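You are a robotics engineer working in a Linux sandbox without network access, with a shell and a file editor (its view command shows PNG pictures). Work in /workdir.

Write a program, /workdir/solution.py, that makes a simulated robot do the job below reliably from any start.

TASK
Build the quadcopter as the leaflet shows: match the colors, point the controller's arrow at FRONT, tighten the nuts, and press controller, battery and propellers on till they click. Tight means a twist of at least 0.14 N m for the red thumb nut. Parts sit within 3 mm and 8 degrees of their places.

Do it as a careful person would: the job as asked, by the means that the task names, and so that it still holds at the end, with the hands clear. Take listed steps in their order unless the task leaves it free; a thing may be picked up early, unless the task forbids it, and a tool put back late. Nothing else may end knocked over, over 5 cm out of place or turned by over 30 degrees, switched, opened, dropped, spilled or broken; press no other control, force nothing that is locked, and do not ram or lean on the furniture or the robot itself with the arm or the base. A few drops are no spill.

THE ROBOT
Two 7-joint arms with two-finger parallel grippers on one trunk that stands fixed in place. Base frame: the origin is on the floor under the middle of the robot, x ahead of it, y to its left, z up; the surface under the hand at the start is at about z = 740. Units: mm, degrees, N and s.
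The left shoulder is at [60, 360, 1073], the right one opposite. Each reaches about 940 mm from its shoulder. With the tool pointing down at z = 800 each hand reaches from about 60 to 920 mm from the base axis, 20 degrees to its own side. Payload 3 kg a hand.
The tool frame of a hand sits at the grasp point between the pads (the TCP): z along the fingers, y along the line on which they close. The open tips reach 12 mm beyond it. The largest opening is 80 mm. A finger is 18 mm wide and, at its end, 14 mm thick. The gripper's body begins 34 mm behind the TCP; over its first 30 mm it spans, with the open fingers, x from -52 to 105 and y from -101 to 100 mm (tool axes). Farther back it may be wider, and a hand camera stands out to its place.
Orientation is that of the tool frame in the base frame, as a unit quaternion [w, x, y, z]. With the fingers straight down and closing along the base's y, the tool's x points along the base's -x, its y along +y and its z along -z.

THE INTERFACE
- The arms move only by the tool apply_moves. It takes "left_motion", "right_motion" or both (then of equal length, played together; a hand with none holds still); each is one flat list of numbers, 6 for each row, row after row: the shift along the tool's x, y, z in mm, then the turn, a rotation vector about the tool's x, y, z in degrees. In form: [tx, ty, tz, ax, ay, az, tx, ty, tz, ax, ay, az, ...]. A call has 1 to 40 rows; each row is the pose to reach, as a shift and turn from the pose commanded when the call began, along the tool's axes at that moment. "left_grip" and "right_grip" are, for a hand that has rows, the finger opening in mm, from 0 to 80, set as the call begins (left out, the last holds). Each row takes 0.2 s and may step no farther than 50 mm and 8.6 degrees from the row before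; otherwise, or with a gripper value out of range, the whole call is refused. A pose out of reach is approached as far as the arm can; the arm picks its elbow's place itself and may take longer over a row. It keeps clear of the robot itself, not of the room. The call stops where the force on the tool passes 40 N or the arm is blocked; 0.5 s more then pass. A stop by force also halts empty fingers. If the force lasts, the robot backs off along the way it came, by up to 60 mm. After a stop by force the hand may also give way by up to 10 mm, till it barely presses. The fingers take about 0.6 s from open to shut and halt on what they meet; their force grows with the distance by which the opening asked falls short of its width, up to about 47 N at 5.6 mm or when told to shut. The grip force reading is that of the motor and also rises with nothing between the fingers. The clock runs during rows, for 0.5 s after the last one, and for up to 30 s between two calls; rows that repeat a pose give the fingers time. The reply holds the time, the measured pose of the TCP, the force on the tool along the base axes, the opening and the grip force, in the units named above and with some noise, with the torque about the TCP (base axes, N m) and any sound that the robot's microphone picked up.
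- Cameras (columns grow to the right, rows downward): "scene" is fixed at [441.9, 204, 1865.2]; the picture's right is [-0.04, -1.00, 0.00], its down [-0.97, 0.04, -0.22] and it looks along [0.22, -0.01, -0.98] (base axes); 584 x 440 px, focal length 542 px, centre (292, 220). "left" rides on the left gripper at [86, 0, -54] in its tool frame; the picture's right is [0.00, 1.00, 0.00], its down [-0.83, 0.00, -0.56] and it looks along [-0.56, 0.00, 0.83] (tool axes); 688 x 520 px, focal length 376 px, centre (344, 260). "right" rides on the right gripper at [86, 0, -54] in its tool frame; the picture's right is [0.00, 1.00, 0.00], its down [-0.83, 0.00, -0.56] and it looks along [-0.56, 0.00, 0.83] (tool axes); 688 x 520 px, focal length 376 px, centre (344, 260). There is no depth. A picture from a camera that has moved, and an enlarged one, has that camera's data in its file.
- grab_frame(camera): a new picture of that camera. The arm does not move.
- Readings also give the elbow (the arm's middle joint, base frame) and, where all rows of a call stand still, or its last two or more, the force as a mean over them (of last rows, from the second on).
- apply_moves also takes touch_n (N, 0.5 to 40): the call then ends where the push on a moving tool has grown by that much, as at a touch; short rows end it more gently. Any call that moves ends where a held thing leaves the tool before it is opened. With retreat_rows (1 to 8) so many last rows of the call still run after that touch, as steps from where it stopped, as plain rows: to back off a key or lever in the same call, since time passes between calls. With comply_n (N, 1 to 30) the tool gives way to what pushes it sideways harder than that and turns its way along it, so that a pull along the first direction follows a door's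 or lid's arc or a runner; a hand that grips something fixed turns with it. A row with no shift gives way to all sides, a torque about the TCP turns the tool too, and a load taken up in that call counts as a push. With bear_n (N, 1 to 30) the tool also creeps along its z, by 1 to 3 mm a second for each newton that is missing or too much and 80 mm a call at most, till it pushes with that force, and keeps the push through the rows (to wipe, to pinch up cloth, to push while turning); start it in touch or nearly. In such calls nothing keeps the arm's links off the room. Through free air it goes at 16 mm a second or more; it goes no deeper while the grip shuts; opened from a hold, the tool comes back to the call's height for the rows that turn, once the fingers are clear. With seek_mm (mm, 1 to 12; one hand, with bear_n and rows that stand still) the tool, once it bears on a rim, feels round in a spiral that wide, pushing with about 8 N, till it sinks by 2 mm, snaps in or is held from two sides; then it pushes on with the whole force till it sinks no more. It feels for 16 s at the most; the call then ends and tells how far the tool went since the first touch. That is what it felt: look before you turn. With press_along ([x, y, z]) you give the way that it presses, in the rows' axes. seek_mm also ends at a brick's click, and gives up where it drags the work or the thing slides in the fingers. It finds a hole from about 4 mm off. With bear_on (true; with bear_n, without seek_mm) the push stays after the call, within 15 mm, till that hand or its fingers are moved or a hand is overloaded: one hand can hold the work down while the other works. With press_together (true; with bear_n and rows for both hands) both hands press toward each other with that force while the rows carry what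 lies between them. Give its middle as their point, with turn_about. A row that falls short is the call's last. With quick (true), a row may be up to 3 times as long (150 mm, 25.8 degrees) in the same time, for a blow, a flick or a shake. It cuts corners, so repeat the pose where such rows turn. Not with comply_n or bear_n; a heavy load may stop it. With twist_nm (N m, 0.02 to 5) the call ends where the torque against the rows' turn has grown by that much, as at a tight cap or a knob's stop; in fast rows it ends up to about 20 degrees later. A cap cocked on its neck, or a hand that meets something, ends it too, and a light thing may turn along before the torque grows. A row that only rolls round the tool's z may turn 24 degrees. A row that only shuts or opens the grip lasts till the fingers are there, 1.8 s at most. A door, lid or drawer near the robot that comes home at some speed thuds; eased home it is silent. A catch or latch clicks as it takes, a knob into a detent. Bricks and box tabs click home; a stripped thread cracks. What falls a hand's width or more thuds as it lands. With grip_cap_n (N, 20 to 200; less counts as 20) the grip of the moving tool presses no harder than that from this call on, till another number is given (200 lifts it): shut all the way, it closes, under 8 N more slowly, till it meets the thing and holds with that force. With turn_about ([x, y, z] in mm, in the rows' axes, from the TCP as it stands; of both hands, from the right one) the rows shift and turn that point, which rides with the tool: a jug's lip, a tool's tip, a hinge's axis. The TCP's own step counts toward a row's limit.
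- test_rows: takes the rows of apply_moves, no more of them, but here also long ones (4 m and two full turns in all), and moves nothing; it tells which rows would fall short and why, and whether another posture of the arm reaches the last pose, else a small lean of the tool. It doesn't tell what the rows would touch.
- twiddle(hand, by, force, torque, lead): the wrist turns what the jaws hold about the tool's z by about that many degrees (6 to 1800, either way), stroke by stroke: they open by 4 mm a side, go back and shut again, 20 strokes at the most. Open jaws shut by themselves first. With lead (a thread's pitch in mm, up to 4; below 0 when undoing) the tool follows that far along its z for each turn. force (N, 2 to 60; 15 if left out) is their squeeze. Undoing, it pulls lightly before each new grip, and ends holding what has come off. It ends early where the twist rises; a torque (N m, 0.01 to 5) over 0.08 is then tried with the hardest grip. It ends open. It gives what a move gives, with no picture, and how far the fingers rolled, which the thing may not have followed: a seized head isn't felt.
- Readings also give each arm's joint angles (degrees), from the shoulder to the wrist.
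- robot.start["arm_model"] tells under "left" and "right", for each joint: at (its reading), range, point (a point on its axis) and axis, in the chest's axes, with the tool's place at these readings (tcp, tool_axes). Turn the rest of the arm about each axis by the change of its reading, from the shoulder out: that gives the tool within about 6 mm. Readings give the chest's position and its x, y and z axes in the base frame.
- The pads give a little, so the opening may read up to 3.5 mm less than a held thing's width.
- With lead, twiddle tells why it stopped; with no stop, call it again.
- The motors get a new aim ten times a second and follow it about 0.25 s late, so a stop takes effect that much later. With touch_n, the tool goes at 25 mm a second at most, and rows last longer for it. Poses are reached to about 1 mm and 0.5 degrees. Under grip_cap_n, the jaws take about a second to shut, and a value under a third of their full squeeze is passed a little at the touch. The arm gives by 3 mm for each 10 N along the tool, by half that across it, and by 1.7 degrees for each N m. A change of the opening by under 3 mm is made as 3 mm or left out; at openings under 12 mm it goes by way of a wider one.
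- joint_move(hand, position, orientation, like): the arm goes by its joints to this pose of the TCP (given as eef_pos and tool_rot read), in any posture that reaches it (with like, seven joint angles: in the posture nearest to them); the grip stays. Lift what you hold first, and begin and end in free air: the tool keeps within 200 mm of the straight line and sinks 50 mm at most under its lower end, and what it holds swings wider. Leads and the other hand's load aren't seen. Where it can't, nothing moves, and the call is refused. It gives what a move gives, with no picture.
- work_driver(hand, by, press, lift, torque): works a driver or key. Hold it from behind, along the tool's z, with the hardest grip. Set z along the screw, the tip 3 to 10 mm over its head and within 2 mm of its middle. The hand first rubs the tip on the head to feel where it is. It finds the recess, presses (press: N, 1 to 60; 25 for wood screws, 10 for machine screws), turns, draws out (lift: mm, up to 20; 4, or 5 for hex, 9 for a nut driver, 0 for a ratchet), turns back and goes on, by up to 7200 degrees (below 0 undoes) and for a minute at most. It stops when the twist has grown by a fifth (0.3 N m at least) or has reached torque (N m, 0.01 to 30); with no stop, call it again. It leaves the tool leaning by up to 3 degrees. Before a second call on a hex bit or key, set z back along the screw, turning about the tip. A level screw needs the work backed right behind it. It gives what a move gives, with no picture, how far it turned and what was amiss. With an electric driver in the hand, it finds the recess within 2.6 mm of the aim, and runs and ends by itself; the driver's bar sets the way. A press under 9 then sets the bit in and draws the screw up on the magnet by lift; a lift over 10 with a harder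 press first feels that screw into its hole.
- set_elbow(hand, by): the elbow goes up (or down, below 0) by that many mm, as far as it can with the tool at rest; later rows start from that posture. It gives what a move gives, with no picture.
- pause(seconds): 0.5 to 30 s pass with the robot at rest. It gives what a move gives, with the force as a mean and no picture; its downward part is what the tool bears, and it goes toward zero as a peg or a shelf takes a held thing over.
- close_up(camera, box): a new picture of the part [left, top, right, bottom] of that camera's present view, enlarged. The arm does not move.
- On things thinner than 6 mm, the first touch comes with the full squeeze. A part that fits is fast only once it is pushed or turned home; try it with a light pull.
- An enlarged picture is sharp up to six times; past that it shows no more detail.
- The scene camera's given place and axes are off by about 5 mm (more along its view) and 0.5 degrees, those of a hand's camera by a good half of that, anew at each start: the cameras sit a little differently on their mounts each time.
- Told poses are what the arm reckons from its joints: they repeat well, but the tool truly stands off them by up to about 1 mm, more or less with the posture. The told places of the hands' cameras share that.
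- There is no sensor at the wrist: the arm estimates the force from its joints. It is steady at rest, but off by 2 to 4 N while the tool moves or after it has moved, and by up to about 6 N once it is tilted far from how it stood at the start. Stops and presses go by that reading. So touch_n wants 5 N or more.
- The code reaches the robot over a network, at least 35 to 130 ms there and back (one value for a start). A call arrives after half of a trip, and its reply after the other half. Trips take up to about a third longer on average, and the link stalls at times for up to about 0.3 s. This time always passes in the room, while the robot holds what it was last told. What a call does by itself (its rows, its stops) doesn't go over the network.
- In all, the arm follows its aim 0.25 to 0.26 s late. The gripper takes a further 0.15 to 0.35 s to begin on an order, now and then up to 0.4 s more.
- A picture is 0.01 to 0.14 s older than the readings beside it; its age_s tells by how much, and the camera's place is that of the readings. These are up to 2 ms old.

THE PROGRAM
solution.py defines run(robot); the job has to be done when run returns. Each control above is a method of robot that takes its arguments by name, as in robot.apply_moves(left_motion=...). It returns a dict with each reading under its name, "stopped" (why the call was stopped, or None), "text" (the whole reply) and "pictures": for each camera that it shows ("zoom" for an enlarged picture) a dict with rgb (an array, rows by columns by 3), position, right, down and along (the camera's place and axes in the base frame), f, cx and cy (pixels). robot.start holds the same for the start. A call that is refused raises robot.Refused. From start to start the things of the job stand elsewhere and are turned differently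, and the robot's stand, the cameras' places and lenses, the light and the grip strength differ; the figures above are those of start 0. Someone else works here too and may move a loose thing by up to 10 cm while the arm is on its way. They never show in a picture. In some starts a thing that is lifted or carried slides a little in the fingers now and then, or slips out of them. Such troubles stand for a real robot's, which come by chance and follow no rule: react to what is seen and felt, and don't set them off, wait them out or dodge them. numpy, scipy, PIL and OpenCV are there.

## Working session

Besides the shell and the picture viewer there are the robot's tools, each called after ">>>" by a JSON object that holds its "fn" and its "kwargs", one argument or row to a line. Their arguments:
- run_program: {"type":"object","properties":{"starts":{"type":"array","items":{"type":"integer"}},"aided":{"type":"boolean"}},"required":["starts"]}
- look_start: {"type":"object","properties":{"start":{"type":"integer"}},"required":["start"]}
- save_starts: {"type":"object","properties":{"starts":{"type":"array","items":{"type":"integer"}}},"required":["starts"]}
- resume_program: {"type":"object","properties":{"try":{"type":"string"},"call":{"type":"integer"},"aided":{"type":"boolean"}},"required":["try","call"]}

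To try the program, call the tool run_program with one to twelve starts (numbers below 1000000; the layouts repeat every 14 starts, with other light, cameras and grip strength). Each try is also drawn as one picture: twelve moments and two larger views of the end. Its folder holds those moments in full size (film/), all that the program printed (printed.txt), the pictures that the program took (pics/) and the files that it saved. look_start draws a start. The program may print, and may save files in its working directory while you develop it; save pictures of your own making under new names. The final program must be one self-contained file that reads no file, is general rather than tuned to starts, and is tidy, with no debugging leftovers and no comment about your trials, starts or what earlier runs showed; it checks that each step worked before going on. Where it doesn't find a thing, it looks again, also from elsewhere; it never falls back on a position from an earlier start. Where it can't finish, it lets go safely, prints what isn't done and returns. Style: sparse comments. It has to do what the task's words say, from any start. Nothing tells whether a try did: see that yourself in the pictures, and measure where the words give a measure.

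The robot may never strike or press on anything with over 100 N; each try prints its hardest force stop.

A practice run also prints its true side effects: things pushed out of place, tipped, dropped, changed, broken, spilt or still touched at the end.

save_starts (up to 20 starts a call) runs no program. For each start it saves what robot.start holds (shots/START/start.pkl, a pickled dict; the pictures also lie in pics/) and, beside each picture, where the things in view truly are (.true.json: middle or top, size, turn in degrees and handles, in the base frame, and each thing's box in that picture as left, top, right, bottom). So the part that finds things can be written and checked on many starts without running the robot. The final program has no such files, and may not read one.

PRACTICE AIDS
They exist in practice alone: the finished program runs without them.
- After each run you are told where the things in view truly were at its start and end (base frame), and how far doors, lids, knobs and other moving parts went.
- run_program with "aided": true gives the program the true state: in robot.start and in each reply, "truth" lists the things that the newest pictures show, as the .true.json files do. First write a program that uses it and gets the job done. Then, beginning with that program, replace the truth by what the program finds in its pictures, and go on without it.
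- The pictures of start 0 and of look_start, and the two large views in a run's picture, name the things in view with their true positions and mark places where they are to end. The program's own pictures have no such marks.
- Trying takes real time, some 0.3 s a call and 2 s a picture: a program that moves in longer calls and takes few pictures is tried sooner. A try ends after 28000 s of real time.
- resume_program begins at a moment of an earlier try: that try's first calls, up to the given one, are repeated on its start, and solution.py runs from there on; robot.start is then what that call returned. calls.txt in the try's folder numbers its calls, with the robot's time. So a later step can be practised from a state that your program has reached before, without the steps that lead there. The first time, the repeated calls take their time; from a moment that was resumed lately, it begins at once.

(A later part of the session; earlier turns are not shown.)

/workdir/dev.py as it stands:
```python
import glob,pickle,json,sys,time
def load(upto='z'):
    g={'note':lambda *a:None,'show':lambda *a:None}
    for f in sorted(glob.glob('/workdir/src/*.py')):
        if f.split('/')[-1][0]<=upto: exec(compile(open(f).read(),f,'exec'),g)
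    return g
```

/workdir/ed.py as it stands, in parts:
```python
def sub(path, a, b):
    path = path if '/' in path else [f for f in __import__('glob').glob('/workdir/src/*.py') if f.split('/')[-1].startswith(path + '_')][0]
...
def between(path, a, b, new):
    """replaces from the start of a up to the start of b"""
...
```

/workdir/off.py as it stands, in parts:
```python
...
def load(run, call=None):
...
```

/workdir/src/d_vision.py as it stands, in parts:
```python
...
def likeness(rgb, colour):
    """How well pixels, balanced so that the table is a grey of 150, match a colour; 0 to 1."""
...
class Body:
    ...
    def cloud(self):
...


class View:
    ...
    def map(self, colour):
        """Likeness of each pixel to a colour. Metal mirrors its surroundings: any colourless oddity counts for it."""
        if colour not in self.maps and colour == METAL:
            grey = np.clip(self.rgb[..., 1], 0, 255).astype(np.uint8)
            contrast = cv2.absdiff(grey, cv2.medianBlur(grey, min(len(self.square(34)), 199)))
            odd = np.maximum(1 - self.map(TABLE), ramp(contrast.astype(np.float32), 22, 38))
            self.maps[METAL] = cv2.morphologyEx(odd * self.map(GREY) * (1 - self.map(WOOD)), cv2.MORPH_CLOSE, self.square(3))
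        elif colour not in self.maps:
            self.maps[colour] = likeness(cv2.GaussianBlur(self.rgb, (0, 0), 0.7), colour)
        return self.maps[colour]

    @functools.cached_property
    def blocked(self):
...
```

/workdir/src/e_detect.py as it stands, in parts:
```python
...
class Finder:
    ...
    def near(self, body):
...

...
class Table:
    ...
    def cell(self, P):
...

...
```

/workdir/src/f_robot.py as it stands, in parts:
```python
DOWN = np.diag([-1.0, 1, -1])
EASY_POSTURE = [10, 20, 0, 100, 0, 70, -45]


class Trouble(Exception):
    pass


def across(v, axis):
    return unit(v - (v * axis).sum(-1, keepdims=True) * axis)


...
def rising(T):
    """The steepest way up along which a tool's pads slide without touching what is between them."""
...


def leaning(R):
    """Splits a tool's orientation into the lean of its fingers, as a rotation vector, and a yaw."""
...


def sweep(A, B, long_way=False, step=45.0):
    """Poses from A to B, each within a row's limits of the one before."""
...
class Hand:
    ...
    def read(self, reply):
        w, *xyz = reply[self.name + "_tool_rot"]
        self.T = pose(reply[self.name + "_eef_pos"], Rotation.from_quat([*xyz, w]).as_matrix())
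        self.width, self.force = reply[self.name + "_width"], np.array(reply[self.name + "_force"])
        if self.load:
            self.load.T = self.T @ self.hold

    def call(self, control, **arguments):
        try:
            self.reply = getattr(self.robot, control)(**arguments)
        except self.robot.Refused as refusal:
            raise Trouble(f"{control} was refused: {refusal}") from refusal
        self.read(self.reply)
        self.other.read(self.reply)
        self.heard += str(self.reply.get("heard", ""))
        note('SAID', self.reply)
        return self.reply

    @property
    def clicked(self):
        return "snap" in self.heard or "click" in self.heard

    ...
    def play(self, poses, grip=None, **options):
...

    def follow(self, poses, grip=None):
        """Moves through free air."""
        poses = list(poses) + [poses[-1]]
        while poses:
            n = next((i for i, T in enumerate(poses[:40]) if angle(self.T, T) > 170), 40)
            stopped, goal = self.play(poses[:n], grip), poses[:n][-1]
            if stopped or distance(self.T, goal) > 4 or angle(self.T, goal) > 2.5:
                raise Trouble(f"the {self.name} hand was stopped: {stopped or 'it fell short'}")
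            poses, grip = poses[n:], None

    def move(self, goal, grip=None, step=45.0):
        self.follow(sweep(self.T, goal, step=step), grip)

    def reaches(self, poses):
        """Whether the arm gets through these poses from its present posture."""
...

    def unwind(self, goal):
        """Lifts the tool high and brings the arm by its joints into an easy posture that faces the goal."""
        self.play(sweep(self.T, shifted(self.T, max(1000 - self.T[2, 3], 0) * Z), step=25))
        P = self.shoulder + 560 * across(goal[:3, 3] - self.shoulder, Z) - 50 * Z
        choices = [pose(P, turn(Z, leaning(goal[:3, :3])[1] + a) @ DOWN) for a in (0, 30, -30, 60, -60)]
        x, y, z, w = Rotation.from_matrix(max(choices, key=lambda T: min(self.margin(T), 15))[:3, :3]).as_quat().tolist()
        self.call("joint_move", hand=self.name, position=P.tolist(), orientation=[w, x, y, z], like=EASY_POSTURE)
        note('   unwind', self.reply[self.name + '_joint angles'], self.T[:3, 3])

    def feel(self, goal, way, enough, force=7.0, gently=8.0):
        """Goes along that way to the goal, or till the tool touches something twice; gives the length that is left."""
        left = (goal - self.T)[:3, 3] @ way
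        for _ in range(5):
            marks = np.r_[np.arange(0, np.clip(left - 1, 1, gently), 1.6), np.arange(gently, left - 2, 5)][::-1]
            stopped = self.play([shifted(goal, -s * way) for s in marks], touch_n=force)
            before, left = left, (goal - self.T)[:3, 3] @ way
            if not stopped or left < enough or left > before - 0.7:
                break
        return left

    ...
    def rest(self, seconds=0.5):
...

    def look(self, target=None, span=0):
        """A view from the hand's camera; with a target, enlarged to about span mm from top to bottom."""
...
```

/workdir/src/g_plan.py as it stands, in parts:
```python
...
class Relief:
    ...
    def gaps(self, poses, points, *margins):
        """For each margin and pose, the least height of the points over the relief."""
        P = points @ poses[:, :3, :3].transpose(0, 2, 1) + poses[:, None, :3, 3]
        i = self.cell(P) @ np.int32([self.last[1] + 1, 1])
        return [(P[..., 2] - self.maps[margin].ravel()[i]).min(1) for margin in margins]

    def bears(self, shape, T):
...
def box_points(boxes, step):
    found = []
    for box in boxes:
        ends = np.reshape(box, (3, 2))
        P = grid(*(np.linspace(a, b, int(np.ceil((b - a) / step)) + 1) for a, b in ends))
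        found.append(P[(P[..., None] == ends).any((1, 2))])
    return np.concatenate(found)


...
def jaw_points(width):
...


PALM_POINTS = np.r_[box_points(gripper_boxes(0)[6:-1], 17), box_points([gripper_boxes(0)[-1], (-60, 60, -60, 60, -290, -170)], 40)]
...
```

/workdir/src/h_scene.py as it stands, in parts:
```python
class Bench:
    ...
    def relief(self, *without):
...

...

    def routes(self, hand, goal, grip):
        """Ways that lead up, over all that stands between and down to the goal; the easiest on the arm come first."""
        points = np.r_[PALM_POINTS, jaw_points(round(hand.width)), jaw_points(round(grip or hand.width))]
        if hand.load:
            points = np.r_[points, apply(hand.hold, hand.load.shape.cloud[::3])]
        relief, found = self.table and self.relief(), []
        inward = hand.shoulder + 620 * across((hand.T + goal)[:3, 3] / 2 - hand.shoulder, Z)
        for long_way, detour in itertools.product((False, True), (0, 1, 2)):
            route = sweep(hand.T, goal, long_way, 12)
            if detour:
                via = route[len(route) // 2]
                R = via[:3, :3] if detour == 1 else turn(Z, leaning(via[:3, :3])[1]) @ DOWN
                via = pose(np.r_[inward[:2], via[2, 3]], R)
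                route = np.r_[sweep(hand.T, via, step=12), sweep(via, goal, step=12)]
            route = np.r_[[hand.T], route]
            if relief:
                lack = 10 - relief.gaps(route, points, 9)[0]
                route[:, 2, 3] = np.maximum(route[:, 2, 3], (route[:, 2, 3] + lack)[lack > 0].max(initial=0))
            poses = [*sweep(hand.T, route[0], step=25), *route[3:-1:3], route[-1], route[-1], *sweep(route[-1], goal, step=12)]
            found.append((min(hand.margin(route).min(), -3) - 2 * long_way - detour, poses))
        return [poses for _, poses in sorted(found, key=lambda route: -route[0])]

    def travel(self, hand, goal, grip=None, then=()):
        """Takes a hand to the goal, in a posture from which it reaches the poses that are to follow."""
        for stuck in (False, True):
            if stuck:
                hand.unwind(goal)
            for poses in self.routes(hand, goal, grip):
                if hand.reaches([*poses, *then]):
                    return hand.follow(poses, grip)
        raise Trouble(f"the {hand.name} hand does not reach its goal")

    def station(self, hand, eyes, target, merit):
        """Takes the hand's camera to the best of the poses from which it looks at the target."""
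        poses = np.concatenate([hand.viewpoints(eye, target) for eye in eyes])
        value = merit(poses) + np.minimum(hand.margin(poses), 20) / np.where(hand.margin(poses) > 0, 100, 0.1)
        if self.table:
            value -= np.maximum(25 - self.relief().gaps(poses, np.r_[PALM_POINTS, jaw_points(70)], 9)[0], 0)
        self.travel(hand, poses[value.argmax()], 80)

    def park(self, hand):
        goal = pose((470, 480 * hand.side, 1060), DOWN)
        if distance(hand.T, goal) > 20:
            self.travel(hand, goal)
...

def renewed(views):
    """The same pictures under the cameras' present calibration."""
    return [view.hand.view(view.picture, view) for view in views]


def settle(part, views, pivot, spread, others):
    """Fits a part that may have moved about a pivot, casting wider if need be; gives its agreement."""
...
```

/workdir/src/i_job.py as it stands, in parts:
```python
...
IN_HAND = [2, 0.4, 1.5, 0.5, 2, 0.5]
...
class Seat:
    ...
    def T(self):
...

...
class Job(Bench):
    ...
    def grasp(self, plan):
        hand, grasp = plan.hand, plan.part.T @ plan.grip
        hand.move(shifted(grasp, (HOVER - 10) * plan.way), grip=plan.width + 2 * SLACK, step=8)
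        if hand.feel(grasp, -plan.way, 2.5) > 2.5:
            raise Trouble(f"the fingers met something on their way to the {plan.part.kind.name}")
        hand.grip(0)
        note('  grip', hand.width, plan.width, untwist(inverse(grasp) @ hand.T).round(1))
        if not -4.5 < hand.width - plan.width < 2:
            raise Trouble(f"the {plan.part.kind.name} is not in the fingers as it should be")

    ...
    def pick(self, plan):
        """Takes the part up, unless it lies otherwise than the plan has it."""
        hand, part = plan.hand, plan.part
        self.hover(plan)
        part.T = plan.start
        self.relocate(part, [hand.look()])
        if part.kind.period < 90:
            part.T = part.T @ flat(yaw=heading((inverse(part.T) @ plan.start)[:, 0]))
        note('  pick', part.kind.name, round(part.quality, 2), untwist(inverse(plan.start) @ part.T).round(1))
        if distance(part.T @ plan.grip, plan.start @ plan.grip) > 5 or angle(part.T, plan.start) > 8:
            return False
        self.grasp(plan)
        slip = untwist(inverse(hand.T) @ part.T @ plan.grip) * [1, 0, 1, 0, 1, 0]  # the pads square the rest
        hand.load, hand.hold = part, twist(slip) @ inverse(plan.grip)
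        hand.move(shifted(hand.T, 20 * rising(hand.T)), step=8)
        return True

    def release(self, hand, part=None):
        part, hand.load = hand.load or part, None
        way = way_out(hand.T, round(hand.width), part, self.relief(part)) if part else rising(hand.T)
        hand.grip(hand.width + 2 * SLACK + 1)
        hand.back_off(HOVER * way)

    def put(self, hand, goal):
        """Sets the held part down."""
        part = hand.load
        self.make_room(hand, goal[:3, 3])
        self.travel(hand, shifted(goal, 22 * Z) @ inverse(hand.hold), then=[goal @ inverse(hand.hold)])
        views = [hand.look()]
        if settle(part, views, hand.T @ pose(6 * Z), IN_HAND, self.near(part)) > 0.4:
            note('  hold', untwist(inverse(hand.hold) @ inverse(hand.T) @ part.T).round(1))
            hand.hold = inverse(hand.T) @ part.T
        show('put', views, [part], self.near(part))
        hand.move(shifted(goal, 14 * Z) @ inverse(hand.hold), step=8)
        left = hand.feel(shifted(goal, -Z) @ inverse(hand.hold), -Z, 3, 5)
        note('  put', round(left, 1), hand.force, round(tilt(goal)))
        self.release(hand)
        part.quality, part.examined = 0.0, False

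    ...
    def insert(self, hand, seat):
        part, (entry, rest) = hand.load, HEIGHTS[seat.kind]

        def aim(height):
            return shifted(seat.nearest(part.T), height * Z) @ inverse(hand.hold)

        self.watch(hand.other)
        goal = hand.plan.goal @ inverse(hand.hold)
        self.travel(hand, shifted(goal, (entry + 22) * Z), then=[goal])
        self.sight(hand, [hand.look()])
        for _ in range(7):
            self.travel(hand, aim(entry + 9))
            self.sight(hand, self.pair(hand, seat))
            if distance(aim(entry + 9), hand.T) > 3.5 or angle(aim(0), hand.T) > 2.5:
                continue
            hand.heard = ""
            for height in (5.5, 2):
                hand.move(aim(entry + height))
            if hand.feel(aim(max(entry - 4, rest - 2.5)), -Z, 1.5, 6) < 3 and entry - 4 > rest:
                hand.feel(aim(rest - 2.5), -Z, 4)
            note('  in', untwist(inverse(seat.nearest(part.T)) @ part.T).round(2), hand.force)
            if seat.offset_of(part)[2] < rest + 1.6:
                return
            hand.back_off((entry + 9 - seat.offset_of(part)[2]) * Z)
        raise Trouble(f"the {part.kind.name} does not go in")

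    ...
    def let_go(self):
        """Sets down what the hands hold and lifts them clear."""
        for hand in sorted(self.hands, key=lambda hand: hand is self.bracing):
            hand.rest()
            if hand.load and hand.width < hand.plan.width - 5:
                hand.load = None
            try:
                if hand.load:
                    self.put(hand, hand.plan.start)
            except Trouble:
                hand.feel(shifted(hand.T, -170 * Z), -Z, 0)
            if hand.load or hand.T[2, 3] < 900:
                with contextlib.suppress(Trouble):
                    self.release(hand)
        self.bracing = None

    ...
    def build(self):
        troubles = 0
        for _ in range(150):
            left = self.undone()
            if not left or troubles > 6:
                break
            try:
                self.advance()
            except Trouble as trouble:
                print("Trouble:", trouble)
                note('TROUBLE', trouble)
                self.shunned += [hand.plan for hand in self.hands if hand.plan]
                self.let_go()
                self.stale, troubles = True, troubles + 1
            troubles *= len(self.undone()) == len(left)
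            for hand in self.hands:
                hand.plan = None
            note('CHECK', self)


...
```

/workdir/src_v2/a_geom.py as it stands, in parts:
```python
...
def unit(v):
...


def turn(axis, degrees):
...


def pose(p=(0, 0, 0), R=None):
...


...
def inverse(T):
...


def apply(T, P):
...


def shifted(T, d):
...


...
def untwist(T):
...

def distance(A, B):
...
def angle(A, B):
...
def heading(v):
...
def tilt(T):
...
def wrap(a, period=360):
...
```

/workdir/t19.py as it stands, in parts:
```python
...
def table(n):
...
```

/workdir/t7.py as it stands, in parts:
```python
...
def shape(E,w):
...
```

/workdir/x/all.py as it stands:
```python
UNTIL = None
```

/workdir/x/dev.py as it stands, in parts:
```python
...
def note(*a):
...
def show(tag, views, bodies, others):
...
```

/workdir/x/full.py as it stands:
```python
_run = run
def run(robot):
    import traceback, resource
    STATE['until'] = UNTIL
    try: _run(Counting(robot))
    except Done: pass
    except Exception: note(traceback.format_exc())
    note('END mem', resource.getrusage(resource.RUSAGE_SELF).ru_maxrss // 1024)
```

View /workdir/v/m.png

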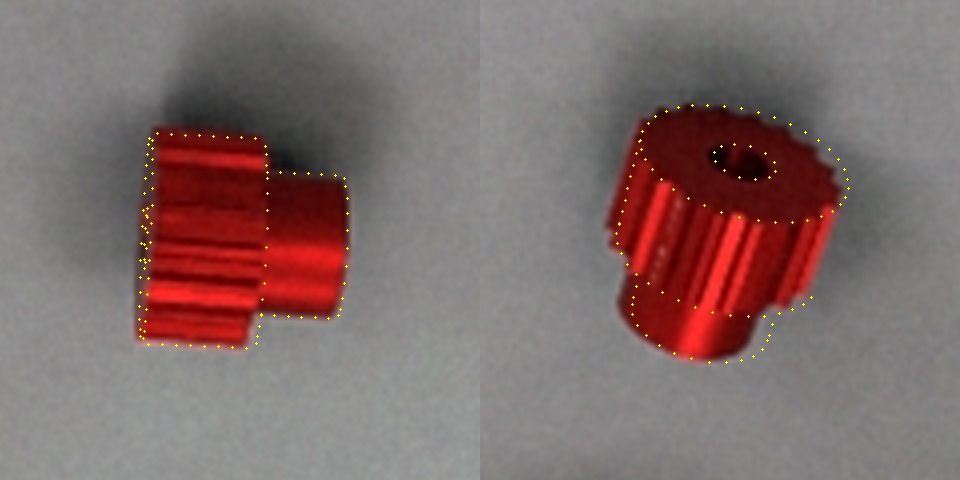

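```bash
cd /workdir && python3 - <<'E'
from ed import *
sub('f','\nEASY_POSTURE = [10, 20, 0, 100, 0, 70, -45]','')
sub('f','''        self.width, self.force = reply[self.name + "_width"], np.array(reply[self.name + "_force"])
''','''        self.width, self.force = reply[self.name + "_width"], np.array(reply[self.name + "_force"])
        self.elbow = np.array(reply[self.name + "_elbow"])
''')
sub('f','''        note('SAID', self.reply)
        return self.reply
''','''        note('SAID', self.reply)
        if self.load and "left the tool" in (self.reply["stopped"] or ""):
            lost, self.load = self.load, None
            raise Trouble(f"the {lost.kind.name} slipped out of the fingers")
        return self.reply
''')
between('f','    def follow(','    def move(','''    def follow(self, poses, grip=None):
        """Moves through free air."""
        poses = list(poses)
        while poses:
            n = next((i for i, T in enumerate(poses[:39]) if angle(self.T, T) > 170), min(len(poses), 39))
            goal = poses[n - 1]
            stopped = self.play(poses[:n] + [goal], grip)
            if distance(self.T, goal) > 1.5 or angle(self.T, goal) > 0.7:
                self.rest()
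            if stopped or distance(self.T, goal) > 4 or angle(self.T, goal) > 2.5:
                raise Trouble(f"the {self.name} hand was stopped: {stopped or 'it fell short'}")
            poses, grip = poses[n:], None

''')
between('f','    def unwind(','    def feel(','''    def raise_elbow(self):
        """Brings the elbow back up if it has swung aside, where it would stay."""
        flange = self.T[:3, 3] - 207 * self.T[:3, 2]
        if abs((self.elbow - self.shoulder) @ unit(np.cross(Z, flange - self.shoulder))) > 55:
            self.call("set_elbow", hand=self.name, by=250)

    def unwind(self, goal):
        """Lifts the tool high and brings the arm by its joints into an easy posture that faces the goal."""
        self.play(sweep(self.T, shifted(self.T, max(1000 - self.T[2, 3], 0) * Z), step=25))
        for share in (0.7, 0):
            base = share * -self.side * heading(goal[:3, 3] - self.shoulder)
            wrist = np.clip(wrap(base + self.side * leaning(goal[:3, :3])[1] + 45), -120, 120) - 45
            P = self.shoulder + 560 * turn(Z, -self.side * base) @ X - 50 * Z
            x, y, z, w = Rotation.from_matrix(turn(Z, self.side * (wrist - base)) @ DOWN).as_quat().tolist()
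            with contextlib.suppress(Refusal):
                self.call("joint_move", hand=self.name, position=P.tolist(), orientation=[w, x, y, z],
                          like=[float(base), 5, 0, 120, 0, 55, float(wrist)])
                note('   unwind', self.reply[self.name + '_joint angles'], self.T[:3, 3])
                break

''')
sub('f','''class Trouble(Exception):
    pass
''','''class Trouble(Exception):
    pass


class Refusal(Trouble):
    pass
''')
sub('f','raise Trouble(f"{control} was refused','raise Refusal(f"{control} was refused')
between('h','    def routes(','        relief, found =','''    def routes(self, hand, goal, grip):
        """Ways that lead up, over all that stands between and down to the goal; the easiest on the arm come first."""
        points = np.r_[PALM_POINTS, jaw_points(round(hand.width)), jaw_points(round(grip or hand.width))]
        if hand.load:
            points = np.r_[points, swing(hand, 90 * (distance(hand.T, goal) > 70))]
''')
between('h','    def travel(','    def station(','''    def travel(self, hand, goal, grip=None, then=()):
        """Takes a hand to the goal, in a posture from which it reaches the poses that are to follow."""
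        hand.raise_elbow()
        for stuck in (False, True):
            if stuck:
                hand.unwind(goal)
            route = next((poses for poses in self.routes(hand, goal, grip) if hand.reaches(poses)), None)
            if route:
                hand.follow(route, grip)
                hand.raise_elbow()
                if not then or hand.reaches(then):
                    return
        raise Trouble(f"the {hand.name} hand does not reach its goal")

    def bring(self, hand, goal, height):
        """Carries the load at least that high over a pose, and so high that it could swing down without a touch."""
        tool = goal @ inverse(hand.hold)
        height = max(height, 8 - self.relief().gaps(tool[None], swing(hand, 90), 5)[0][0])
        self.travel(hand, shifted(tool, height * Z), then=[tool])

''')
sub('h','''def renewed(views):''','''def swing(hand, degrees):
    """The load's points in the tool frame, also as they would lie if it turned that far between the pads."""
    P = apply(hand.hold, hand.load.shape.cloud[::5])
    return np.concatenate([P @ turn(Y, a) for a in range(-degrees, degrees + 1, 30)])


def renewed(views):''')
between('i','        hand.move(shifted(hand.T, 20 * rising(hand.T)), step=8)','    def release(','''        hand.move(shifted(hand.T, 22 * rising(hand.T)), step=8)
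        if not self.holds(hand):
            raise Trouble(f"the {part.kind.name} has shifted in the fingers")
        return True

    def holds(self, hand):
        """Looks how the load sits in the fingers; whether that is much as it should."""
        part, views = hand.load, [hand.look()]
        quality = settle(part, views, hand.T @ pose(6 * Z), IN_HAND, self.near(part))
        note('  holds', round(quality, 2), untwist(inverse(hand.hold) @ inverse(hand.T) @ part.T).round(1))
        show('holds', views, [part], self.near(part))
        if quality > 0.4:
            hand.hold = inverse(hand.T) @ part.T
        part.T = hand.T @ hand.hold
        return quality > 0.25

''')
between('i','        self.travel(hand, shifted(goal, 22 * Z) @ inverse(hand.hold), then','        self.release(hand)','''        self.bring(hand, goal, 22)
        if self.holds(hand):
            hand.move(shifted(goal, 14 * Z) @ inverse(hand.hold), step=10)
        tool = goal @ inverse(hand.hold)
        left = hand.feel(shifted(tool, -Z), -Z, 3, 5)
        note('  put', round(left, 1), hand.force, round(tilt(goal)))
''')
sub('i','''        goal = hand.plan.goal @ inverse(hand.hold)
        self.travel(hand, shifted(goal, (entry + 22) * Z), then=[goal])
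''','''        self.bring(hand, hand.plan.goal, entry + 22)
''')
sub('i','''        if not -4.5 < hand.width - plan.width < 2:''','''        if not -4.5 < hand.width - plan.width < 2 + 3 * (plan.part in self.built):''')
sub('i','''            hand.rest()
            if hand.load and hand.width < hand.plan.width - 5:
                hand.load = None
            try:
''','''            try:
                hand.rest()
                if hand.load and hand.width < hand.plan.width - 5:
                    hand.load = None
''')
sub('i','''            except Trouble:
                hand.feel(shifted(hand.T, -170 * Z), -Z, 0)
            if hand.load or hand.T[2, 3] < 900:
                with contextlib.suppress(Trouble):
                    self.release(hand)
''','''            except Trouble as trouble:
                print("Trouble:", trouble)
            with contextlib.suppress(Trouble):
                if hand.load:
                    hand.feel(shifted(hand.T, -min(hand.T[2, 3] - self.table.z, 170) * Z), -Z, 0)
                if hand.load or hand.T[2, 3] < 900:
                    self.release(hand)
            hand.load = None
''')
E
sed -n '/def feel/,/def back_off/p' src/f_robot.py; sed -n '/def put/,/def pair/p' src/i_job.py
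```

```text
    def feel(self, goal, way, enough, force=7.0, gently=8.0):
        """Goes along that way to the goal, or till the tool touches something twice; gives the length that is left."""
        left = (goal - self.T)[:3, 3] @ way
        for _ in range(5):
            marks = np.r_[np.arange(0, np.clip(left - 1, 1, gently), 1.6), np.arange(gently, left - 2, 5)][::-1]
            stopped = self.play([shifted(goal, -s * way) for s in marks], touch_n=force)
            before, left = left, (goal - self.T)[:3, 3] @ way
            if not stopped or left < enough or left > before - 0.7:
                break
        return left

    def back_off(self, way):
    def put(self, hand, goal):
        """Sets the held part down."""
        part = hand.load
        self.make_room(hand, goal[:3, 3])
        self.bring(hand, goal, 22)
        if self.holds(hand):
            hand.move(shifted(goal, 14 * Z) @ inverse(hand.hold), step=10)
        tool = goal @ inverse(hand.hold)
        left = hand.feel(shifted(tool, -Z), -Z, 3, 5)
        note('  put', round(left, 1), hand.force, round(tilt(goal)))
        self.release(hand)
        part.quality, part.examined = 0.0, False

    def pair(self, hand, seat):
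```

```bash
cd /workdir && python3 - <<'E'
from ed import *
sub('g','''        P = points @ poses[:, :3, :3].transpose(0, 2, 1) + poses[:, None, :3, 3]
        i = self.cell(P) @ np.int32([self.last[1] + 1, 1])
        return [(P[..., 2] - self.maps[margin].ravel()[i]).min(1) for margin in margins]
''','''        found = []
        for some in np.array_split(poses, len(poses) // 100 + 1):
            P = points @ some[:, :3, :3].transpose(0, 2, 1) + some[:, None, :3, 3]
            i = self.cell(P) @ np.int32([self.last[1] + 1, 1])
            found.append([(P[..., 2] - self.maps[margin].ravel()[i]).min(1) for margin in margins])
        return np.hstack(found)
''')
sub('d','''            self.maps[colour] = likeness(cv2.GaussianBlur(self.rgb, (0, 0), 0.7), colour)
        return self.maps[colour]
''','''            self.maps[colour] = likeness(cv2.GaussianBlur(self.rgb, (0, 0), 0.7), colour)
        self.maps[colour] = self.maps[colour].astype(np.float16, copy=False)
        return self.maps[colour].astype(np.float32)
''')
E
git diff --stat 2>/dev/null; /usr/bin/time -v python3 t23.py 17 2>&1 | grep -v "^\s*[A-Z]" ; grep -n "\.map(" src/*.py | cut -c1-170
```

```text
bash: line 158: /usr/bin/time: No such file or directory
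src/d_vision.py:86:            odd = np.maximum(1 - self.map(TABLE), ramp(contrast.astype(np.float32), 22, 38))
src/d_vision.py:87:            self.maps[METAL] = cv2.morphologyEx(odd * self.map(GREY) * (1 - self.map(WOOD)), cv2.MORPH_CLOSE, self.square(3))
src/e_detect.py:57:            mask = (view.map(kind.colour) > 0.5) & ~self.taken[view]
src/e_detect.py:71:        like = view.map(colour) if colour == METAL else cv2.dilate(view.map(colour), view.square(1.5))
src/e_detect.py:227:            match += view.pick(view.map(c), P) @ (weight * (colour == c))
src/e_detect.py:256:        return sum(v.pick(v.map(colour) * ~v.blocked, P) for v in views) / np.maximum(seen, 1)
```

```bash
cd /workdir && python3 - <<'E'
from ed import *
sub('d','''        self.maps[colour] = self.maps[colour].astype(np.float16, copy=False)
        return self.maps[colour].astype(np.float32)
''','''        return self.maps[colour]
''')
E
python3 - <<'E'
import sys,resource; sys.argv=['',"17"]; exec(open('/workdir/t23.py').read()); print(resource.getrusage(0).ru_maxrss//1024)
E
python3 build.py x/dev.py x/full.py x/all.py
```

```text
17 orange arm [866.27 517.4  754.32]
   w7.8 n298 reach 0 (best -55) jaw 89 palm 45 r&j 0 r&p 0 all 0; best jaw in reach -99.0
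   w11.7 n120 reach 24 (best 18) jaw 120 palm 46 r&j 24 r&p 16 all 16; best jaw in reach 14.9
   w27.6 n146 reach 0 (best -26) jaw 8 palm 0 r&j 0 r&p 0 all 0; best jaw in reach -99.0
13.209633670361205 False 11.7 left [631.67 597.62 759.8 ] 96.98286331753997 10.020022319550463 8.88728832819254 4.762280464172363
[ 0.01 -0.07  1.  ] [ 0.15  0.08 -0.98]
616
```

>>> {"fn": "run_program", "kwargs": {
  "starts": [29,33,42,45,49,50,51,53]
}}

```text
start 29: the program ran to its end; ended at 1336 s after 897 calls; force stops 0; side effects: none; picture: runs/025_start29/film.png
truly, at the start (base frame, mm): quadcopter belly plate middle [661.0, 19.0, 773.0], turned -63.0 degrees; orange motor arm middle [750.0, 407.0, 775.0], turned 27.0 degrees; deck spacer middle [612.0, 300.0, 758.0], turned 121.0 degrees; blue motor arm middle [768.0, 314.0, 777.0], turned 0.0 degrees; deck spacer middle [687.0, 236.0, 758.0], turned -46.0 degrees; orange motor arm middle [731.0, 153.0, 764.0], turned 28.0 degrees; deck spacer middle [607.0, 355.0, 758.0], turned -64.0 degrees; blue motor arm middle [768.0, 256.0, 777.0], turned 0.0 degrees; deck spacer middle [669.0, 268.0, 758.0], turned -81.0 degrees; battery deck middle [627.0, -247.0, 754.0], turned -163.0 degrees; orange propeller middle [785.0, -316.0, 757.0], turned -1.0 degrees; red thumb nut middle [680.0, -403.0, 758.0], turned -91.0 degrees; blue propeller middle [787.0, -258.0, 757.0], turned -1.0 degrees; red thumb nut middle [679.0, -453.0, 758.0], turned -91.0 degrees; orange propeller middle [784.0, -374.0, 757.0], turned -1.0 degrees; red thumb nut middle [626.0, -402.0, 758.0], turned -91.0 degrees
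truly, at the end (base frame, mm): quadcopter belly plate middle [640.0, -1.0, 773.0], turned -90.0 degrees; orange motor arm middle [693.0, -52.0, 770.0], turned -44.0 degrees; deck spacer middle [608.0, 31.0, 782.0], turned 82.0 degrees; blue motor arm middle [588.0, -52.0, 770.0], turned -136.0 degrees; deck spacer middle [672.0, 31.0, 782.0], turned 87.0 degrees; orange motor arm middle [589.0, 51.0, 770.0], turned 135.0 degrees; deck spacer middle [608.0, -33.0, 782.0], turned -172.0 degrees; blue motor arm middle [692.0, 51.0, 770.0], turned 46.0 degrees; deck spacer middle [660.0, 251.0, 755.0], turned -29.0 degrees; battery deck middle [627.0, -247.0, 754.0], turned -163.0 degrees; orange propeller middle [785.0, -316.0, 757.0], turned -1.0 degrees; red thumb nut middle [680.0, -403.0, 758.0], turned -91.0 degrees; blue propeller middle [787.0, -258.0, 757.0], turned -1.0 degrees; red thumb nut middle [679.0, -453.0, 758.0], turned -91.0 degrees; orange propeller middle [784.0, -374.0, 757.0], turned -1.0 degrees; red thumb nut middle [626.0, -402.0, 758.0], turned -91.0 degrees
Trouble: the orange arm slipped out of the fingers
Trouble: no spacer was found
Trouble: no way was found to take the spacer
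Trouble: no spacer was found
Trouble: no spacer was found
Trouble: no spacer was found
Trouble: no way was found to take the spacer
Trouble: no spacer was found
Not done: spacer, deck, nut, nut, nut, nut, battery, blue propeller, orange propeller, blue propeller, orange propeller

start 33: the program ran to its end; ended at 1258 s after 954 calls; force stops 0; side effects: none; picture: runs/025_start33/film.png
truly, at the start (base frame, mm): quadcopter belly plate middle [694.0, -29.0, 773.0], turned -175.0 degrees; orange motor arm middle [772.0, 366.0, 777.0], turned -1.0 degrees; deck spacer middle [777.0, 443.0, 750.0], turned -151.0 degrees; blue motor arm middle [771.0, 308.0, 777.0], turned -1.0 degrees; deck spacer middle [611.0, 340.0, 758.0], turned 122.0 degrees; orange motor arm middle [739.0, 155.0, 768.0], turned 0.0 degrees; deck spacer middle [651.0, 364.0, 758.0], turned -108.0 degrees; blue motor arm middle [770.0, 250.0, 777.0], turned -1.0 degrees; deck spacer middle [759.0, 407.0, 758.0], turned 125.0 degrees; battery deck middle [646.0, -265.0, 754.0], turned -87.0 degrees; orange propeller middle [778.0, -309.0, 757.0], turned 3.0 degrees; red thumb nut middle [679.0, -403.0, 758.0], turned -87.0 degrees; blue propeller middle [775.0, -251.0, 757.0], turned 3.0 degrees; red thumb nut middle [680.0, -443.0, 758.0], turned -162.0 degrees; orange propeller middle [781.0, -367.0, 757.0], turned 3.0 degrees; red thumb nut middle [625.0, -406.0, 758.0], turned -87.0 degrees
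truly, at the end (base frame, mm): quadcopter belly plate middle [641.0, -2.0, 773.0], turned -90.0 degrees; orange motor arm middle [693.0, -54.0, 770.0], turned -45.0 degrees; blue motor arm middle [693.0, 50.0, 770.0], turned 45.0 degrees; blue motor arm middle [588.0, -53.0, 770.0], turned -137.0 degrees; battery deck middle [641.0, -2.0, 798.0], turned -91.0 degrees; orange propeller middle [778.0, -309.0, 757.0], turned 3.0 degrees; red thumb nut middle [673.0, 30.0, 811.0], turned 80.0 degrees; blue propeller middle [775.0, -251.0, 757.0], turned 3.0 degrees; red thumb nut middle [609.0, 30.0, 811.0], turned 1.0 degrees; orange propeller middle [781.0, -367.0, 757.0], turned 3.0 degrees; red thumb nut middle [672.0, -34.0, 811.0], turned -146.0 degrees; blue propeller middle [784.0, -425.0, 757.0], turned 3.0 degrees; red thumb nut middle [608.0, -34.0, 811.0], turned -135.0 degrees; yellow flight battery middle [650.0, -348.0, 760.0], turned -87.0 degrees; propeller kit board middle [712.0, -342.0, 746.0], turned -87.0 degrees; arm kit board middle [718.0, 280.0, 756.0], turned -91.0 degrees
Trouble: the left hand does not reach its goal
Trouble: the left hand does not reach its goal
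Trouble: the left hand does not reach its goal
Trouble: the left hand does not reach its goal
Trouble: the left hand does not reach its goal
Trouble: the right hand does not reach its goal
Trouble: the left hand does not reach its goal
Not done: nut, nut, nut, nut, battery, blue propeller, orange propeller, blue propeller, orange propeller

start 42: the program ran to its end; ended at 1449 s after 1147 calls; force stops 0; side effects: none; picture: runs/025_start42/film.png
truly, at the start (base frame, mm): quadcopter belly plate middle [681.0, 82.0, 773.0], turned -47.0 degrees; orange motor arm middle [667.0, 586.0, 763.0], turned 41.0 degrees; deck spacer middle [677.0, 394.0, 758.0], turned 132.0 degrees; blue motor arm middle [768.0, 464.0, 777.0], turned 0.0 degrees; deck spacer middle [818.0, 499.0, 758.0], turned -89.0 degrees; orange motor arm middle [825.0, 306.0, 758.0], turned 83.0 degrees; deck spacer middle [678.0, 449.0, 758.0], turned -27.0 degrees; blue motor arm middle [768.0, 406.0, 777.0], turned 0.0 degrees; deck spacer middle [611.0, 441.0, 758.0], turned 149.0 degrees; battery deck middle [643.0, -93.0, 754.0], turned -109.0 degrees; orange propeller middle [762.0, -155.0, 757.0], turned -2.0 degrees; red thumb nut middle [655.0, -241.0, 758.0], turned -92.0 degrees; blue propeller middle [764.0, -97.0, 757.0], turned -2.0 degrees; red thumb nut middle [653.0, -291.0, 758.0], turned -92.0 degrees; orange propeller middle [760.0, -213.0, 757.0], turned -2.0 degrees; red thumb nut middle [601.0, -239.0, 758.0], turned -92.0 degrees
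truly, at the end (base frame, mm): quadcopter belly plate middle [641.0, 64.0, 773.0], turned -90.0 degrees; orange motor arm middle [693.0, 12.0, 770.0], turned -46.0 degrees; deck spacer middle [673.0, 96.0, 782.0], turned -28.0 degrees; blue motor arm middle [693.0, 115.0, 770.0], turned 44.0 degrees; orange motor arm middle [589.0, 115.0, 770.0], turned 136.0 degrees; deck spacer middle [609.0, 95.0, 782.0], turned -47.0 degrees; blue motor arm middle [589.0, 12.0, 770.0], turned -135.0 degrees; deck spacer middle [673.0, 32.0, 782.0], turned -119.0 degrees; battery deck middle [641.0, 64.0, 798.0], turned 91.0 degrees; orange propeller middle [762.0, -155.0, 757.0], turned -2.0 degrees; red thumb nut middle [673.0, 32.0, 811.0], turned -95.0 degrees; blue propeller middle [764.0, -97.0, 757.0], turned -2.0 degrees; red thumb nut middle [609.0, 31.0, 811.0], turned -136.0 degrees; orange propeller middle [760.0, -213.0, 757.0], turned -2.0 degrees; red thumb nut middle [609.0, 95.0, 811.0], turned 22.0 degrees; blue propeller middle [758.0, -271.0, 757.0], turned -2.0 degrees
Trouble: the nut does not go in
Trouble: the nut does not go in
Trouble: the right hand does not reach its goal
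Trouble: the right hand does not reach its goal
Trouble: the right hand does not reach its goal
Trouble: the right hand does not reach its goal
Trouble: the right hand does not reach its goal
Not done: nut, nut, nut, nut, battery, blue propeller, orange propeller, blue propeller, orange propeller

start 45: the program ran to its end; ended at 1729 s after 1332 calls; force stops 0; side effects: none; picture: runs/025_start45/film.png
truly, at the start (base frame, mm): quadcopter belly plate middle [746.0, 103.0, 773.0], turned -179.0 degrees; orange motor arm middle [827.0, 509.0, 763.0], turned 99.0 degrees; deck spacer middle [646.0, 413.0, 758.0], turned 88.0 degrees; blue motor arm middle [768.0, 414.0, 777.0], turned 0.0 degrees; deck spacer middle [687.0, 387.0, 758.0], turned -33.0 degrees; orange motor arm middle [854.0, 268.0, 760.0], turned -127.0 degrees; deck spacer middle [671.0, 529.0, 750.0], turned 78.0 degrees; blue motor arm middle [768.0, 356.0, 777.0], turned 0.0 degrees; deck spacer middle [613.0, 485.0, 758.0], turned -33.0 degrees; battery deck middle [635.0, -160.0, 754.0], turned -88.0 degrees; orange propeller middle [767.0, -207.0, 757.0], turned 2.0 degrees; red thumb nut middle [665.0, -299.0, 758.0], turned -88.0 degrees; blue propeller middle [765.0, -149.0, 757.0], turned 2.0 degrees; red thumb nut middle [667.0, -349.0, 758.0], turned -88.0 degrees; orange propeller middle [768.0, -265.0, 757.0], turned 2.0 degrees; red thumb nut middle [611.0, -301.0, 758.0], turned -88.0 degrees
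truly, at the end (base frame, mm): quadcopter belly plate middle [637.0, 14.0, 773.0], turned -89.0 degrees; orange motor arm middle [691.0, -37.0, 770.0], turned -43.0 degrees; deck spacer middle [605.0, -19.0, 782.0], turned 36.0 degrees; blue motor arm middle [689.0, 66.0, 770.0], turned 44.0 degrees; deck spacer middle [668.0, 46.0, 782.0], turned -40.0 degrees; orange motor arm middle [584.0, 65.0, 770.0], turned 135.0 degrees; deck spacer middle [604.0, 45.0, 782.0], turned 95.0 degrees; blue motor arm middle [586.0, -39.0, 770.0], turned -133.0 degrees; deck spacer middle [669.0, -18.0, 782.0], turned -98.0 degrees; battery deck middle [637.0, 14.0, 798.0], turned 91.0 degrees; orange propeller middle [767.0, -207.0, 757.0], turned 2.0 degrees; red thumb nut middle [669.0, -18.0, 811.0], turned -13.0 degrees; blue propeller middle [765.0, -149.0, 757.0], turned 2.0 degrees; red thumb nut middle [606.0, -19.0, 811.0], turned 68.0 degrees; orange propeller middle [768.0, -265.0, 757.0], turned 2.0 degrees; red thumb nut middle [668.0, 46.0, 811.0], turned 48.0 degrees
Trouble: the blue arm is not where it was
Trouble: the left hand does not reach its goal
Trouble: the nut slipped out of the fingers
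Trouble: the right hand does not reach its goal
Trouble: the right hand does not reach its goal
Trouble: the right hand does not reach its goal
Trouble: the right hand does not reach its goal
Trouble: the right hand does not reach its goal
Trouble: the right hand does not reach its goal
Not done: nut, nut, nut, nut, battery, blue propeller, orange propeller, blue propeller, orange propeller

start 49: the program ran to its end; ended at 1280 s after 1009 calls; force stops 0; side effects: none; picture: runs/025_start49/film.png
truly, at the start (base frame, mm): quadcopter belly plate middle [664.0, -97.0, 773.0], turned -139.0 degrees; orange motor arm middle [778.0, 316.0, 777.0], turned -3.0 degrees; deck spacer middle [562.0, 300.0, 750.0], turned -163.0 degrees; blue motor arm middle [776.0, 258.0, 777.0], turned -3.0 degrees; deck spacer middle [680.0, 211.0, 758.0], turned 84.0 degrees; orange motor arm middle [806.0, 30.0, 753.0], turned -1.0 degrees; deck spacer middle [694.0, 398.0, 750.0], turned -53.0 degrees; blue motor arm middle [806.0, 185.0, 766.0], turned 174.0 degrees; deck spacer middle [765.0, 396.0, 750.0], turned -126.0 degrees; battery deck middle [662.0, -318.0, 754.0], turned -87.0 degrees; orange propeller middle [794.0, -363.0, 757.0], turned 3.0 degrees; red thumb nut middle [694.0, -457.0, 758.0], turned -87.0 degrees; blue propeller middle [791.0, -305.0, 757.0], turned 3.0 degrees; red thumb nut middle [697.0, -507.0, 758.0], turned -87.0 degrees; orange propeller middle [790.0, -409.0, 755.0], turned 14.0 degrees; red thumb nut middle [640.0, -459.0, 758.0], turned -87.0 degrees
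truly, at the end (base frame, mm): quadcopter belly plate middle [640.0, -17.0, 773.0], turned -90.0 degrees; orange motor arm middle [691.0, -70.0, 770.0], turned -46.0 degrees; deck spacer middle [672.0, -50.0, 782.0], turned -79.0 degrees; blue motor arm middle [693.0, 35.0, 770.0], turned 45.0 degrees; deck spacer middle [608.0, 14.0, 782.0], turned 153.0 degrees; orange motor arm middle [588.0, 35.0, 770.0], turned 134.0 degrees; blue motor arm middle [588.0, -69.0, 770.0], turned -135.0 degrees; deck spacer middle [609.0, -50.0, 782.0], turned -159.0 degrees; battery deck middle [640.0, -18.0, 798.0], turned -90.0 degrees; orange propeller middle [794.0, -363.0, 757.0], turned 3.0 degrees; red thumb nut middle [608.0, -49.0, 811.0], turned 135.0 degrees; blue propeller middle [791.0, -305.0, 757.0], turned 3.0 degrees; red thumb nut middle [608.0, 15.0, 811.0], turned 46.0 degrees; orange propeller middle [790.0, -409.0, 755.0], turned 14.0 degrees; red thumb nut middle [672.0, -49.0, 811.0], turned 61.0 degrees; blue propeller middle [799.0, -479.0, 757.0], turned 3.0 degrees
Trouble: the nut slipped out of the fingers
Trouble: the left hand does not reach its goal
Trouble: the left hand does not reach its goal
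Trouble: the left hand does not reach its goal
Trouble: the left hand does not reach its goal
Trouble: the left hand does not reach its goal
Trouble: the left hand does not reach its goal
Not done: nut, nut, nut, nut, battery, blue propeller, orange propeller, blue propeller, orange propeller

start 50: the program ran to its end; ended at 1536 s after 1190 calls; force stops 0; side effects: none; picture: runs/025_start50/film.png
truly, at the start (base frame, mm): quadcopter belly plate middle [818.0, 161.0, 773.0], turned -92.0 degrees; orange motor arm middle [723.0, 588.0, 760.0], turned 166.0 degrees; deck spacer middle [695.0, 537.0, 758.0], turned -90.0 degrees; blue motor arm middle [877.0, 563.0, 763.0], turned 101.0 degrees; deck spacer middle [721.0, 493.0, 758.0], turned 114.0 degrees; orange motor arm middle [847.0, 259.0, 760.0], turned 146.0 degrees; deck spacer middle [684.0, 419.0, 758.0], turned 110.0 degrees; blue motor arm middle [805.0, 450.0, 777.0], turned 5.0 degrees; deck spacer middle [663.0, 478.0, 758.0], turned 118.0 degrees; battery deck middle [698.0, -99.0, 754.0], turned -85.0 degrees; orange propeller middle [832.0, -139.0, 757.0], turned 5.0 degrees; red thumb nut middle [754.0, -245.0, 758.0], turned 46.0 degrees; blue propeller middle [827.0, -81.0, 757.0], turned 5.0 degrees; red thumb nut middle [740.0, -286.0, 758.0], turned -85.0 degrees; orange propeller middle [837.0, -196.0, 757.0], turned 5.0 degrees; red thumb nut middle [682.0, -241.0, 758.0], turned -85.0 degrees
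truly, at the end (base frame, mm): quadcopter belly plate middle [681.0, 80.0, 773.0], turned -92.0 degrees; orange motor arm middle [630.0, 132.0, 770.0], turned 134.0 degrees; deck spacer middle [650.0, 112.0, 782.0], turned 101.0 degrees; blue motor arm middle [628.0, 28.0, 770.0], turned -135.0 degrees; deck spacer middle [648.0, 48.0, 782.0], turned 176.0 degrees; orange motor arm middle [732.0, 27.0, 770.0], turned -45.0 degrees; deck spacer middle [713.0, 110.0, 782.0], turned 33.0 degrees; blue motor arm middle [733.0, 131.0, 770.0], turned 46.0 degrees; battery deck middle [681.0, 80.0, 798.0], turned 89.0 degrees; orange propeller middle [832.0, -139.0, 757.0], turned 5.0 degrees; red thumb nut middle [712.0, 47.0, 811.0], turned -9.0 degrees; blue propeller middle [827.0, -81.0, 757.0], turned 5.0 degrees; red thumb nut middle [648.0, 49.0, 811.0], turned 13.0 degrees; orange propeller middle [837.0, -196.0, 757.0], turned 5.0 degrees; red thumb nut middle [650.0, 112.0, 811.0], turned 163.0 degrees; blue propeller middle [842.0, -254.0, 757.0], turned 5.0 degrees
Trouble: the deck slipped out of the fingers
Trouble: the right hand does not reach its goal
Trouble: the right hand does not reach its goal
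Trouble: the right hand does not reach its goal
Trouble: the right hand does not reach its goal
Trouble: the right hand does not reach its goal
Trouble: the right hand does not reach its goal
Trouble: the right hand does not reach its goal
Not done: nut, nut, nut, nut, battery, blue propeller, orange propeller, blue propeller, orange propeller

start 51: the program ran to its end; ended at 939 s after 609 calls; force stops 0; side effects: none; picture: runs/025_start51/film.png
truly, at the start (base frame, mm): quadcopter belly plate middle [732.0, 44.0, 773.0], turned 5.0 degrees; orange motor arm middle [867.0, 373.0, 764.0], turned -175.0 degrees; deck spacer middle [876.0, 438.0, 746.0], turned -1.0 degrees; blue motor arm middle [818.0, 314.0, 777.0], turned 0.0 degrees; deck spacer middle [685.0, 285.0, 758.0], turned 137.0 degrees; orange motor arm middle [921.0, 180.0, 753.0], turned -82.0 degrees; deck spacer middle [787.0, 428.0, 750.0], turned 87.0 degrees; blue motor arm middle [690.0, 400.0, 768.0], turned 176.0 degrees; deck spacer middle [660.0, 353.0, 758.0], turned -90.0 degrees; battery deck middle [679.0, -252.0, 754.0], turned -94.0 degrees; orange propeller middle [805.0, -311.0, 757.0], turned -4.0 degrees; red thumb nut middle [696.0, -393.0, 758.0], turned -94.0 degrees; blue propeller middle [809.0, -253.0, 757.0], turned -4.0 degrees; red thumb nut middle [704.0, -459.0, 758.0], turned 28.0 degrees; orange propeller middle [801.0, -369.0, 757.0], turned -4.0 degrees; red thumb nut middle [642.0, -390.0, 758.0], turned -94.0 degrees
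truly, at the end (base frame, mm): quadcopter belly plate middle [691.0, 0.0, 773.0], turned -89.0 degrees; orange motor arm middle [743.0, -51.0, 770.0], turned -45.0 degrees; deck spacer middle [876.0, 438.0, 746.0], turned -1.0 degrees; blue motor arm middle [639.0, -52.0, 770.0], turned -136.0 degrees; deck spacer middle [685.0, 285.0, 758.0], turned 137.0 degrees; orange motor arm middle [921.0, 180.0, 753.0], turned -82.0 degrees; deck spacer middle [787.0, 428.0, 750.0], turned 87.0 degrees; blue motor arm middle [742.0, 52.0, 770.0], turned 45.0 degrees; deck spacer middle [660.0, 353.0, 758.0], turned -90.0 degrees; battery deck middle [679.0, -252.0, 754.0], turned -94.0 degrees; orange propeller middle [805.0, -311.0, 757.0], turned -4.0 degrees; red thumb nut middle [696.0, -393.0, 758.0], turned -94.0 degrees; blue propeller middle [809.0, -253.0, 757.0], turned -4.0 degrees; red thumb nut middle [704.0, -459.0, 758.0], turned 28.0 degrees; orange propeller middle [801.0, -369.0, 757.0], turned -4.0 degrees; red thumb nut middle [642.0, -390.0, 758.0], turned -94.0 degrees
Trouble: the blue arm is not where it was
Trouble: no way was found to take the orange arm
Trouble: no way was found to take the orange arm
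Trouble: no way was found to take the orange arm
Trouble: no way was found to take the orange arm
Trouble: no way was found to take the orange arm
Trouble: no way was found to take the orange arm
Trouble: no way was found to take the orange arm
Not done: orange arm, controller, spacer, spacer, spacer, spacer, deck, nut, nut, nut, nut, battery, blue propeller, orange propeller, blue propeller, orange propeller

start 53: the program ran to its end; ended at 1496 s after 1180 calls; force stops 0; side effects: none; picture: runs/025_start53/film.png
truly, at the start (base frame, mm): quadcopter belly plate middle [736.0, 9.0, 773.0], turned -72.0 degrees; orange motor arm middle [828.0, 499.0, 758.0], turned -99.0 degrees; deck spacer middle [680.0, 464.0, 758.0], turned 112.0 degrees; blue motor arm middle [856.0, 373.0, 766.0], turned -167.0 degrees; deck spacer middle [741.0, 498.0, 750.0], turned 150.0 degrees; orange motor arm middle [815.0, 147.0, 760.0], turned 98.0 degrees; deck spacer middle [728.0, 419.0, 758.0], turned 113.0 degrees; blue motor arm middle [818.0, 306.0, 777.0], turned 0.0 degrees; deck spacer middle [660.0, 365.0, 758.0], turned 19.0 degrees; battery deck middle [683.0, -206.0, 754.0], turned -88.0 degrees; orange propeller middle [815.0, -253.0, 757.0], turned 2.0 degrees; red thumb nut middle [714.0, -346.0, 758.0], turned -88.0 degrees; blue propeller middle [813.0, -195.0, 757.0], turned 2.0 degrees; red thumb nut middle [715.0, -395.0, 758.0], turned -88.0 degrees; orange propeller middle [817.0, -311.0, 757.0], turned 2.0 degrees; red thumb nut middle [660.0, -347.0, 758.0], turned -88.0 degrees
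truly, at the end (base frame, mm): quadcopter belly plate middle [691.0, 3.0, 773.0], turned -91.0 degrees; orange motor arm middle [639.0, 56.0, 770.0], turned 135.0 degrees; deck spacer middle [724.0, 34.0, 782.0], turned 15.0 degrees; blue motor arm middle [639.0, -49.0, 770.0], turned -134.0 degrees; orange motor arm middle [742.0, -50.0, 770.0], turned -46.0 degrees; deck spacer middle [658.0, -29.0, 782.0], turned 79.0 degrees; blue motor arm middle [744.0, 53.0, 770.0], turned 44.0 degrees; deck spacer middle [659.0, 35.0, 782.0], turned 61.0 degrees; battery deck middle [691.0, 3.0, 798.0], turned -91.0 degrees; orange propeller middle [815.0, -253.0, 757.0], turned 2.0 degrees; red thumb nut middle [660.0, 35.0, 811.0], turned 67.0 degrees; blue propeller middle [813.0, -195.0, 757.0], turned 2.0 degrees; red thumb nut middle [724.0, 34.0, 811.0], turned -20.0 degrees; orange propeller middle [817.0, -311.0, 757.0], turned 2.0 degrees; red thumb nut middle [659.0, -29.0, 811.0], turned 20.0 degrees; blue propeller middle [840.0, -387.0, 755.0], turned 64.0 degrees
Trouble: the spacer is not in the fingers as it should be
Trouble: the left hand does not reach its goal
Trouble: the right hand does not reach its goal
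Trouble: the right hand does not reach its goal
Trouble: the right hand does not reach its goal
Trouble: the right hand does not reach its goal
Trouble: the right hand does not reach its goal
Trouble: the right hand does not reach its goal
Trouble: the right hand does not reach its goal
Not done: nut, nut, nut, nut, battery, blue propeller, orange propeller, blue propeller, orange propeller
```

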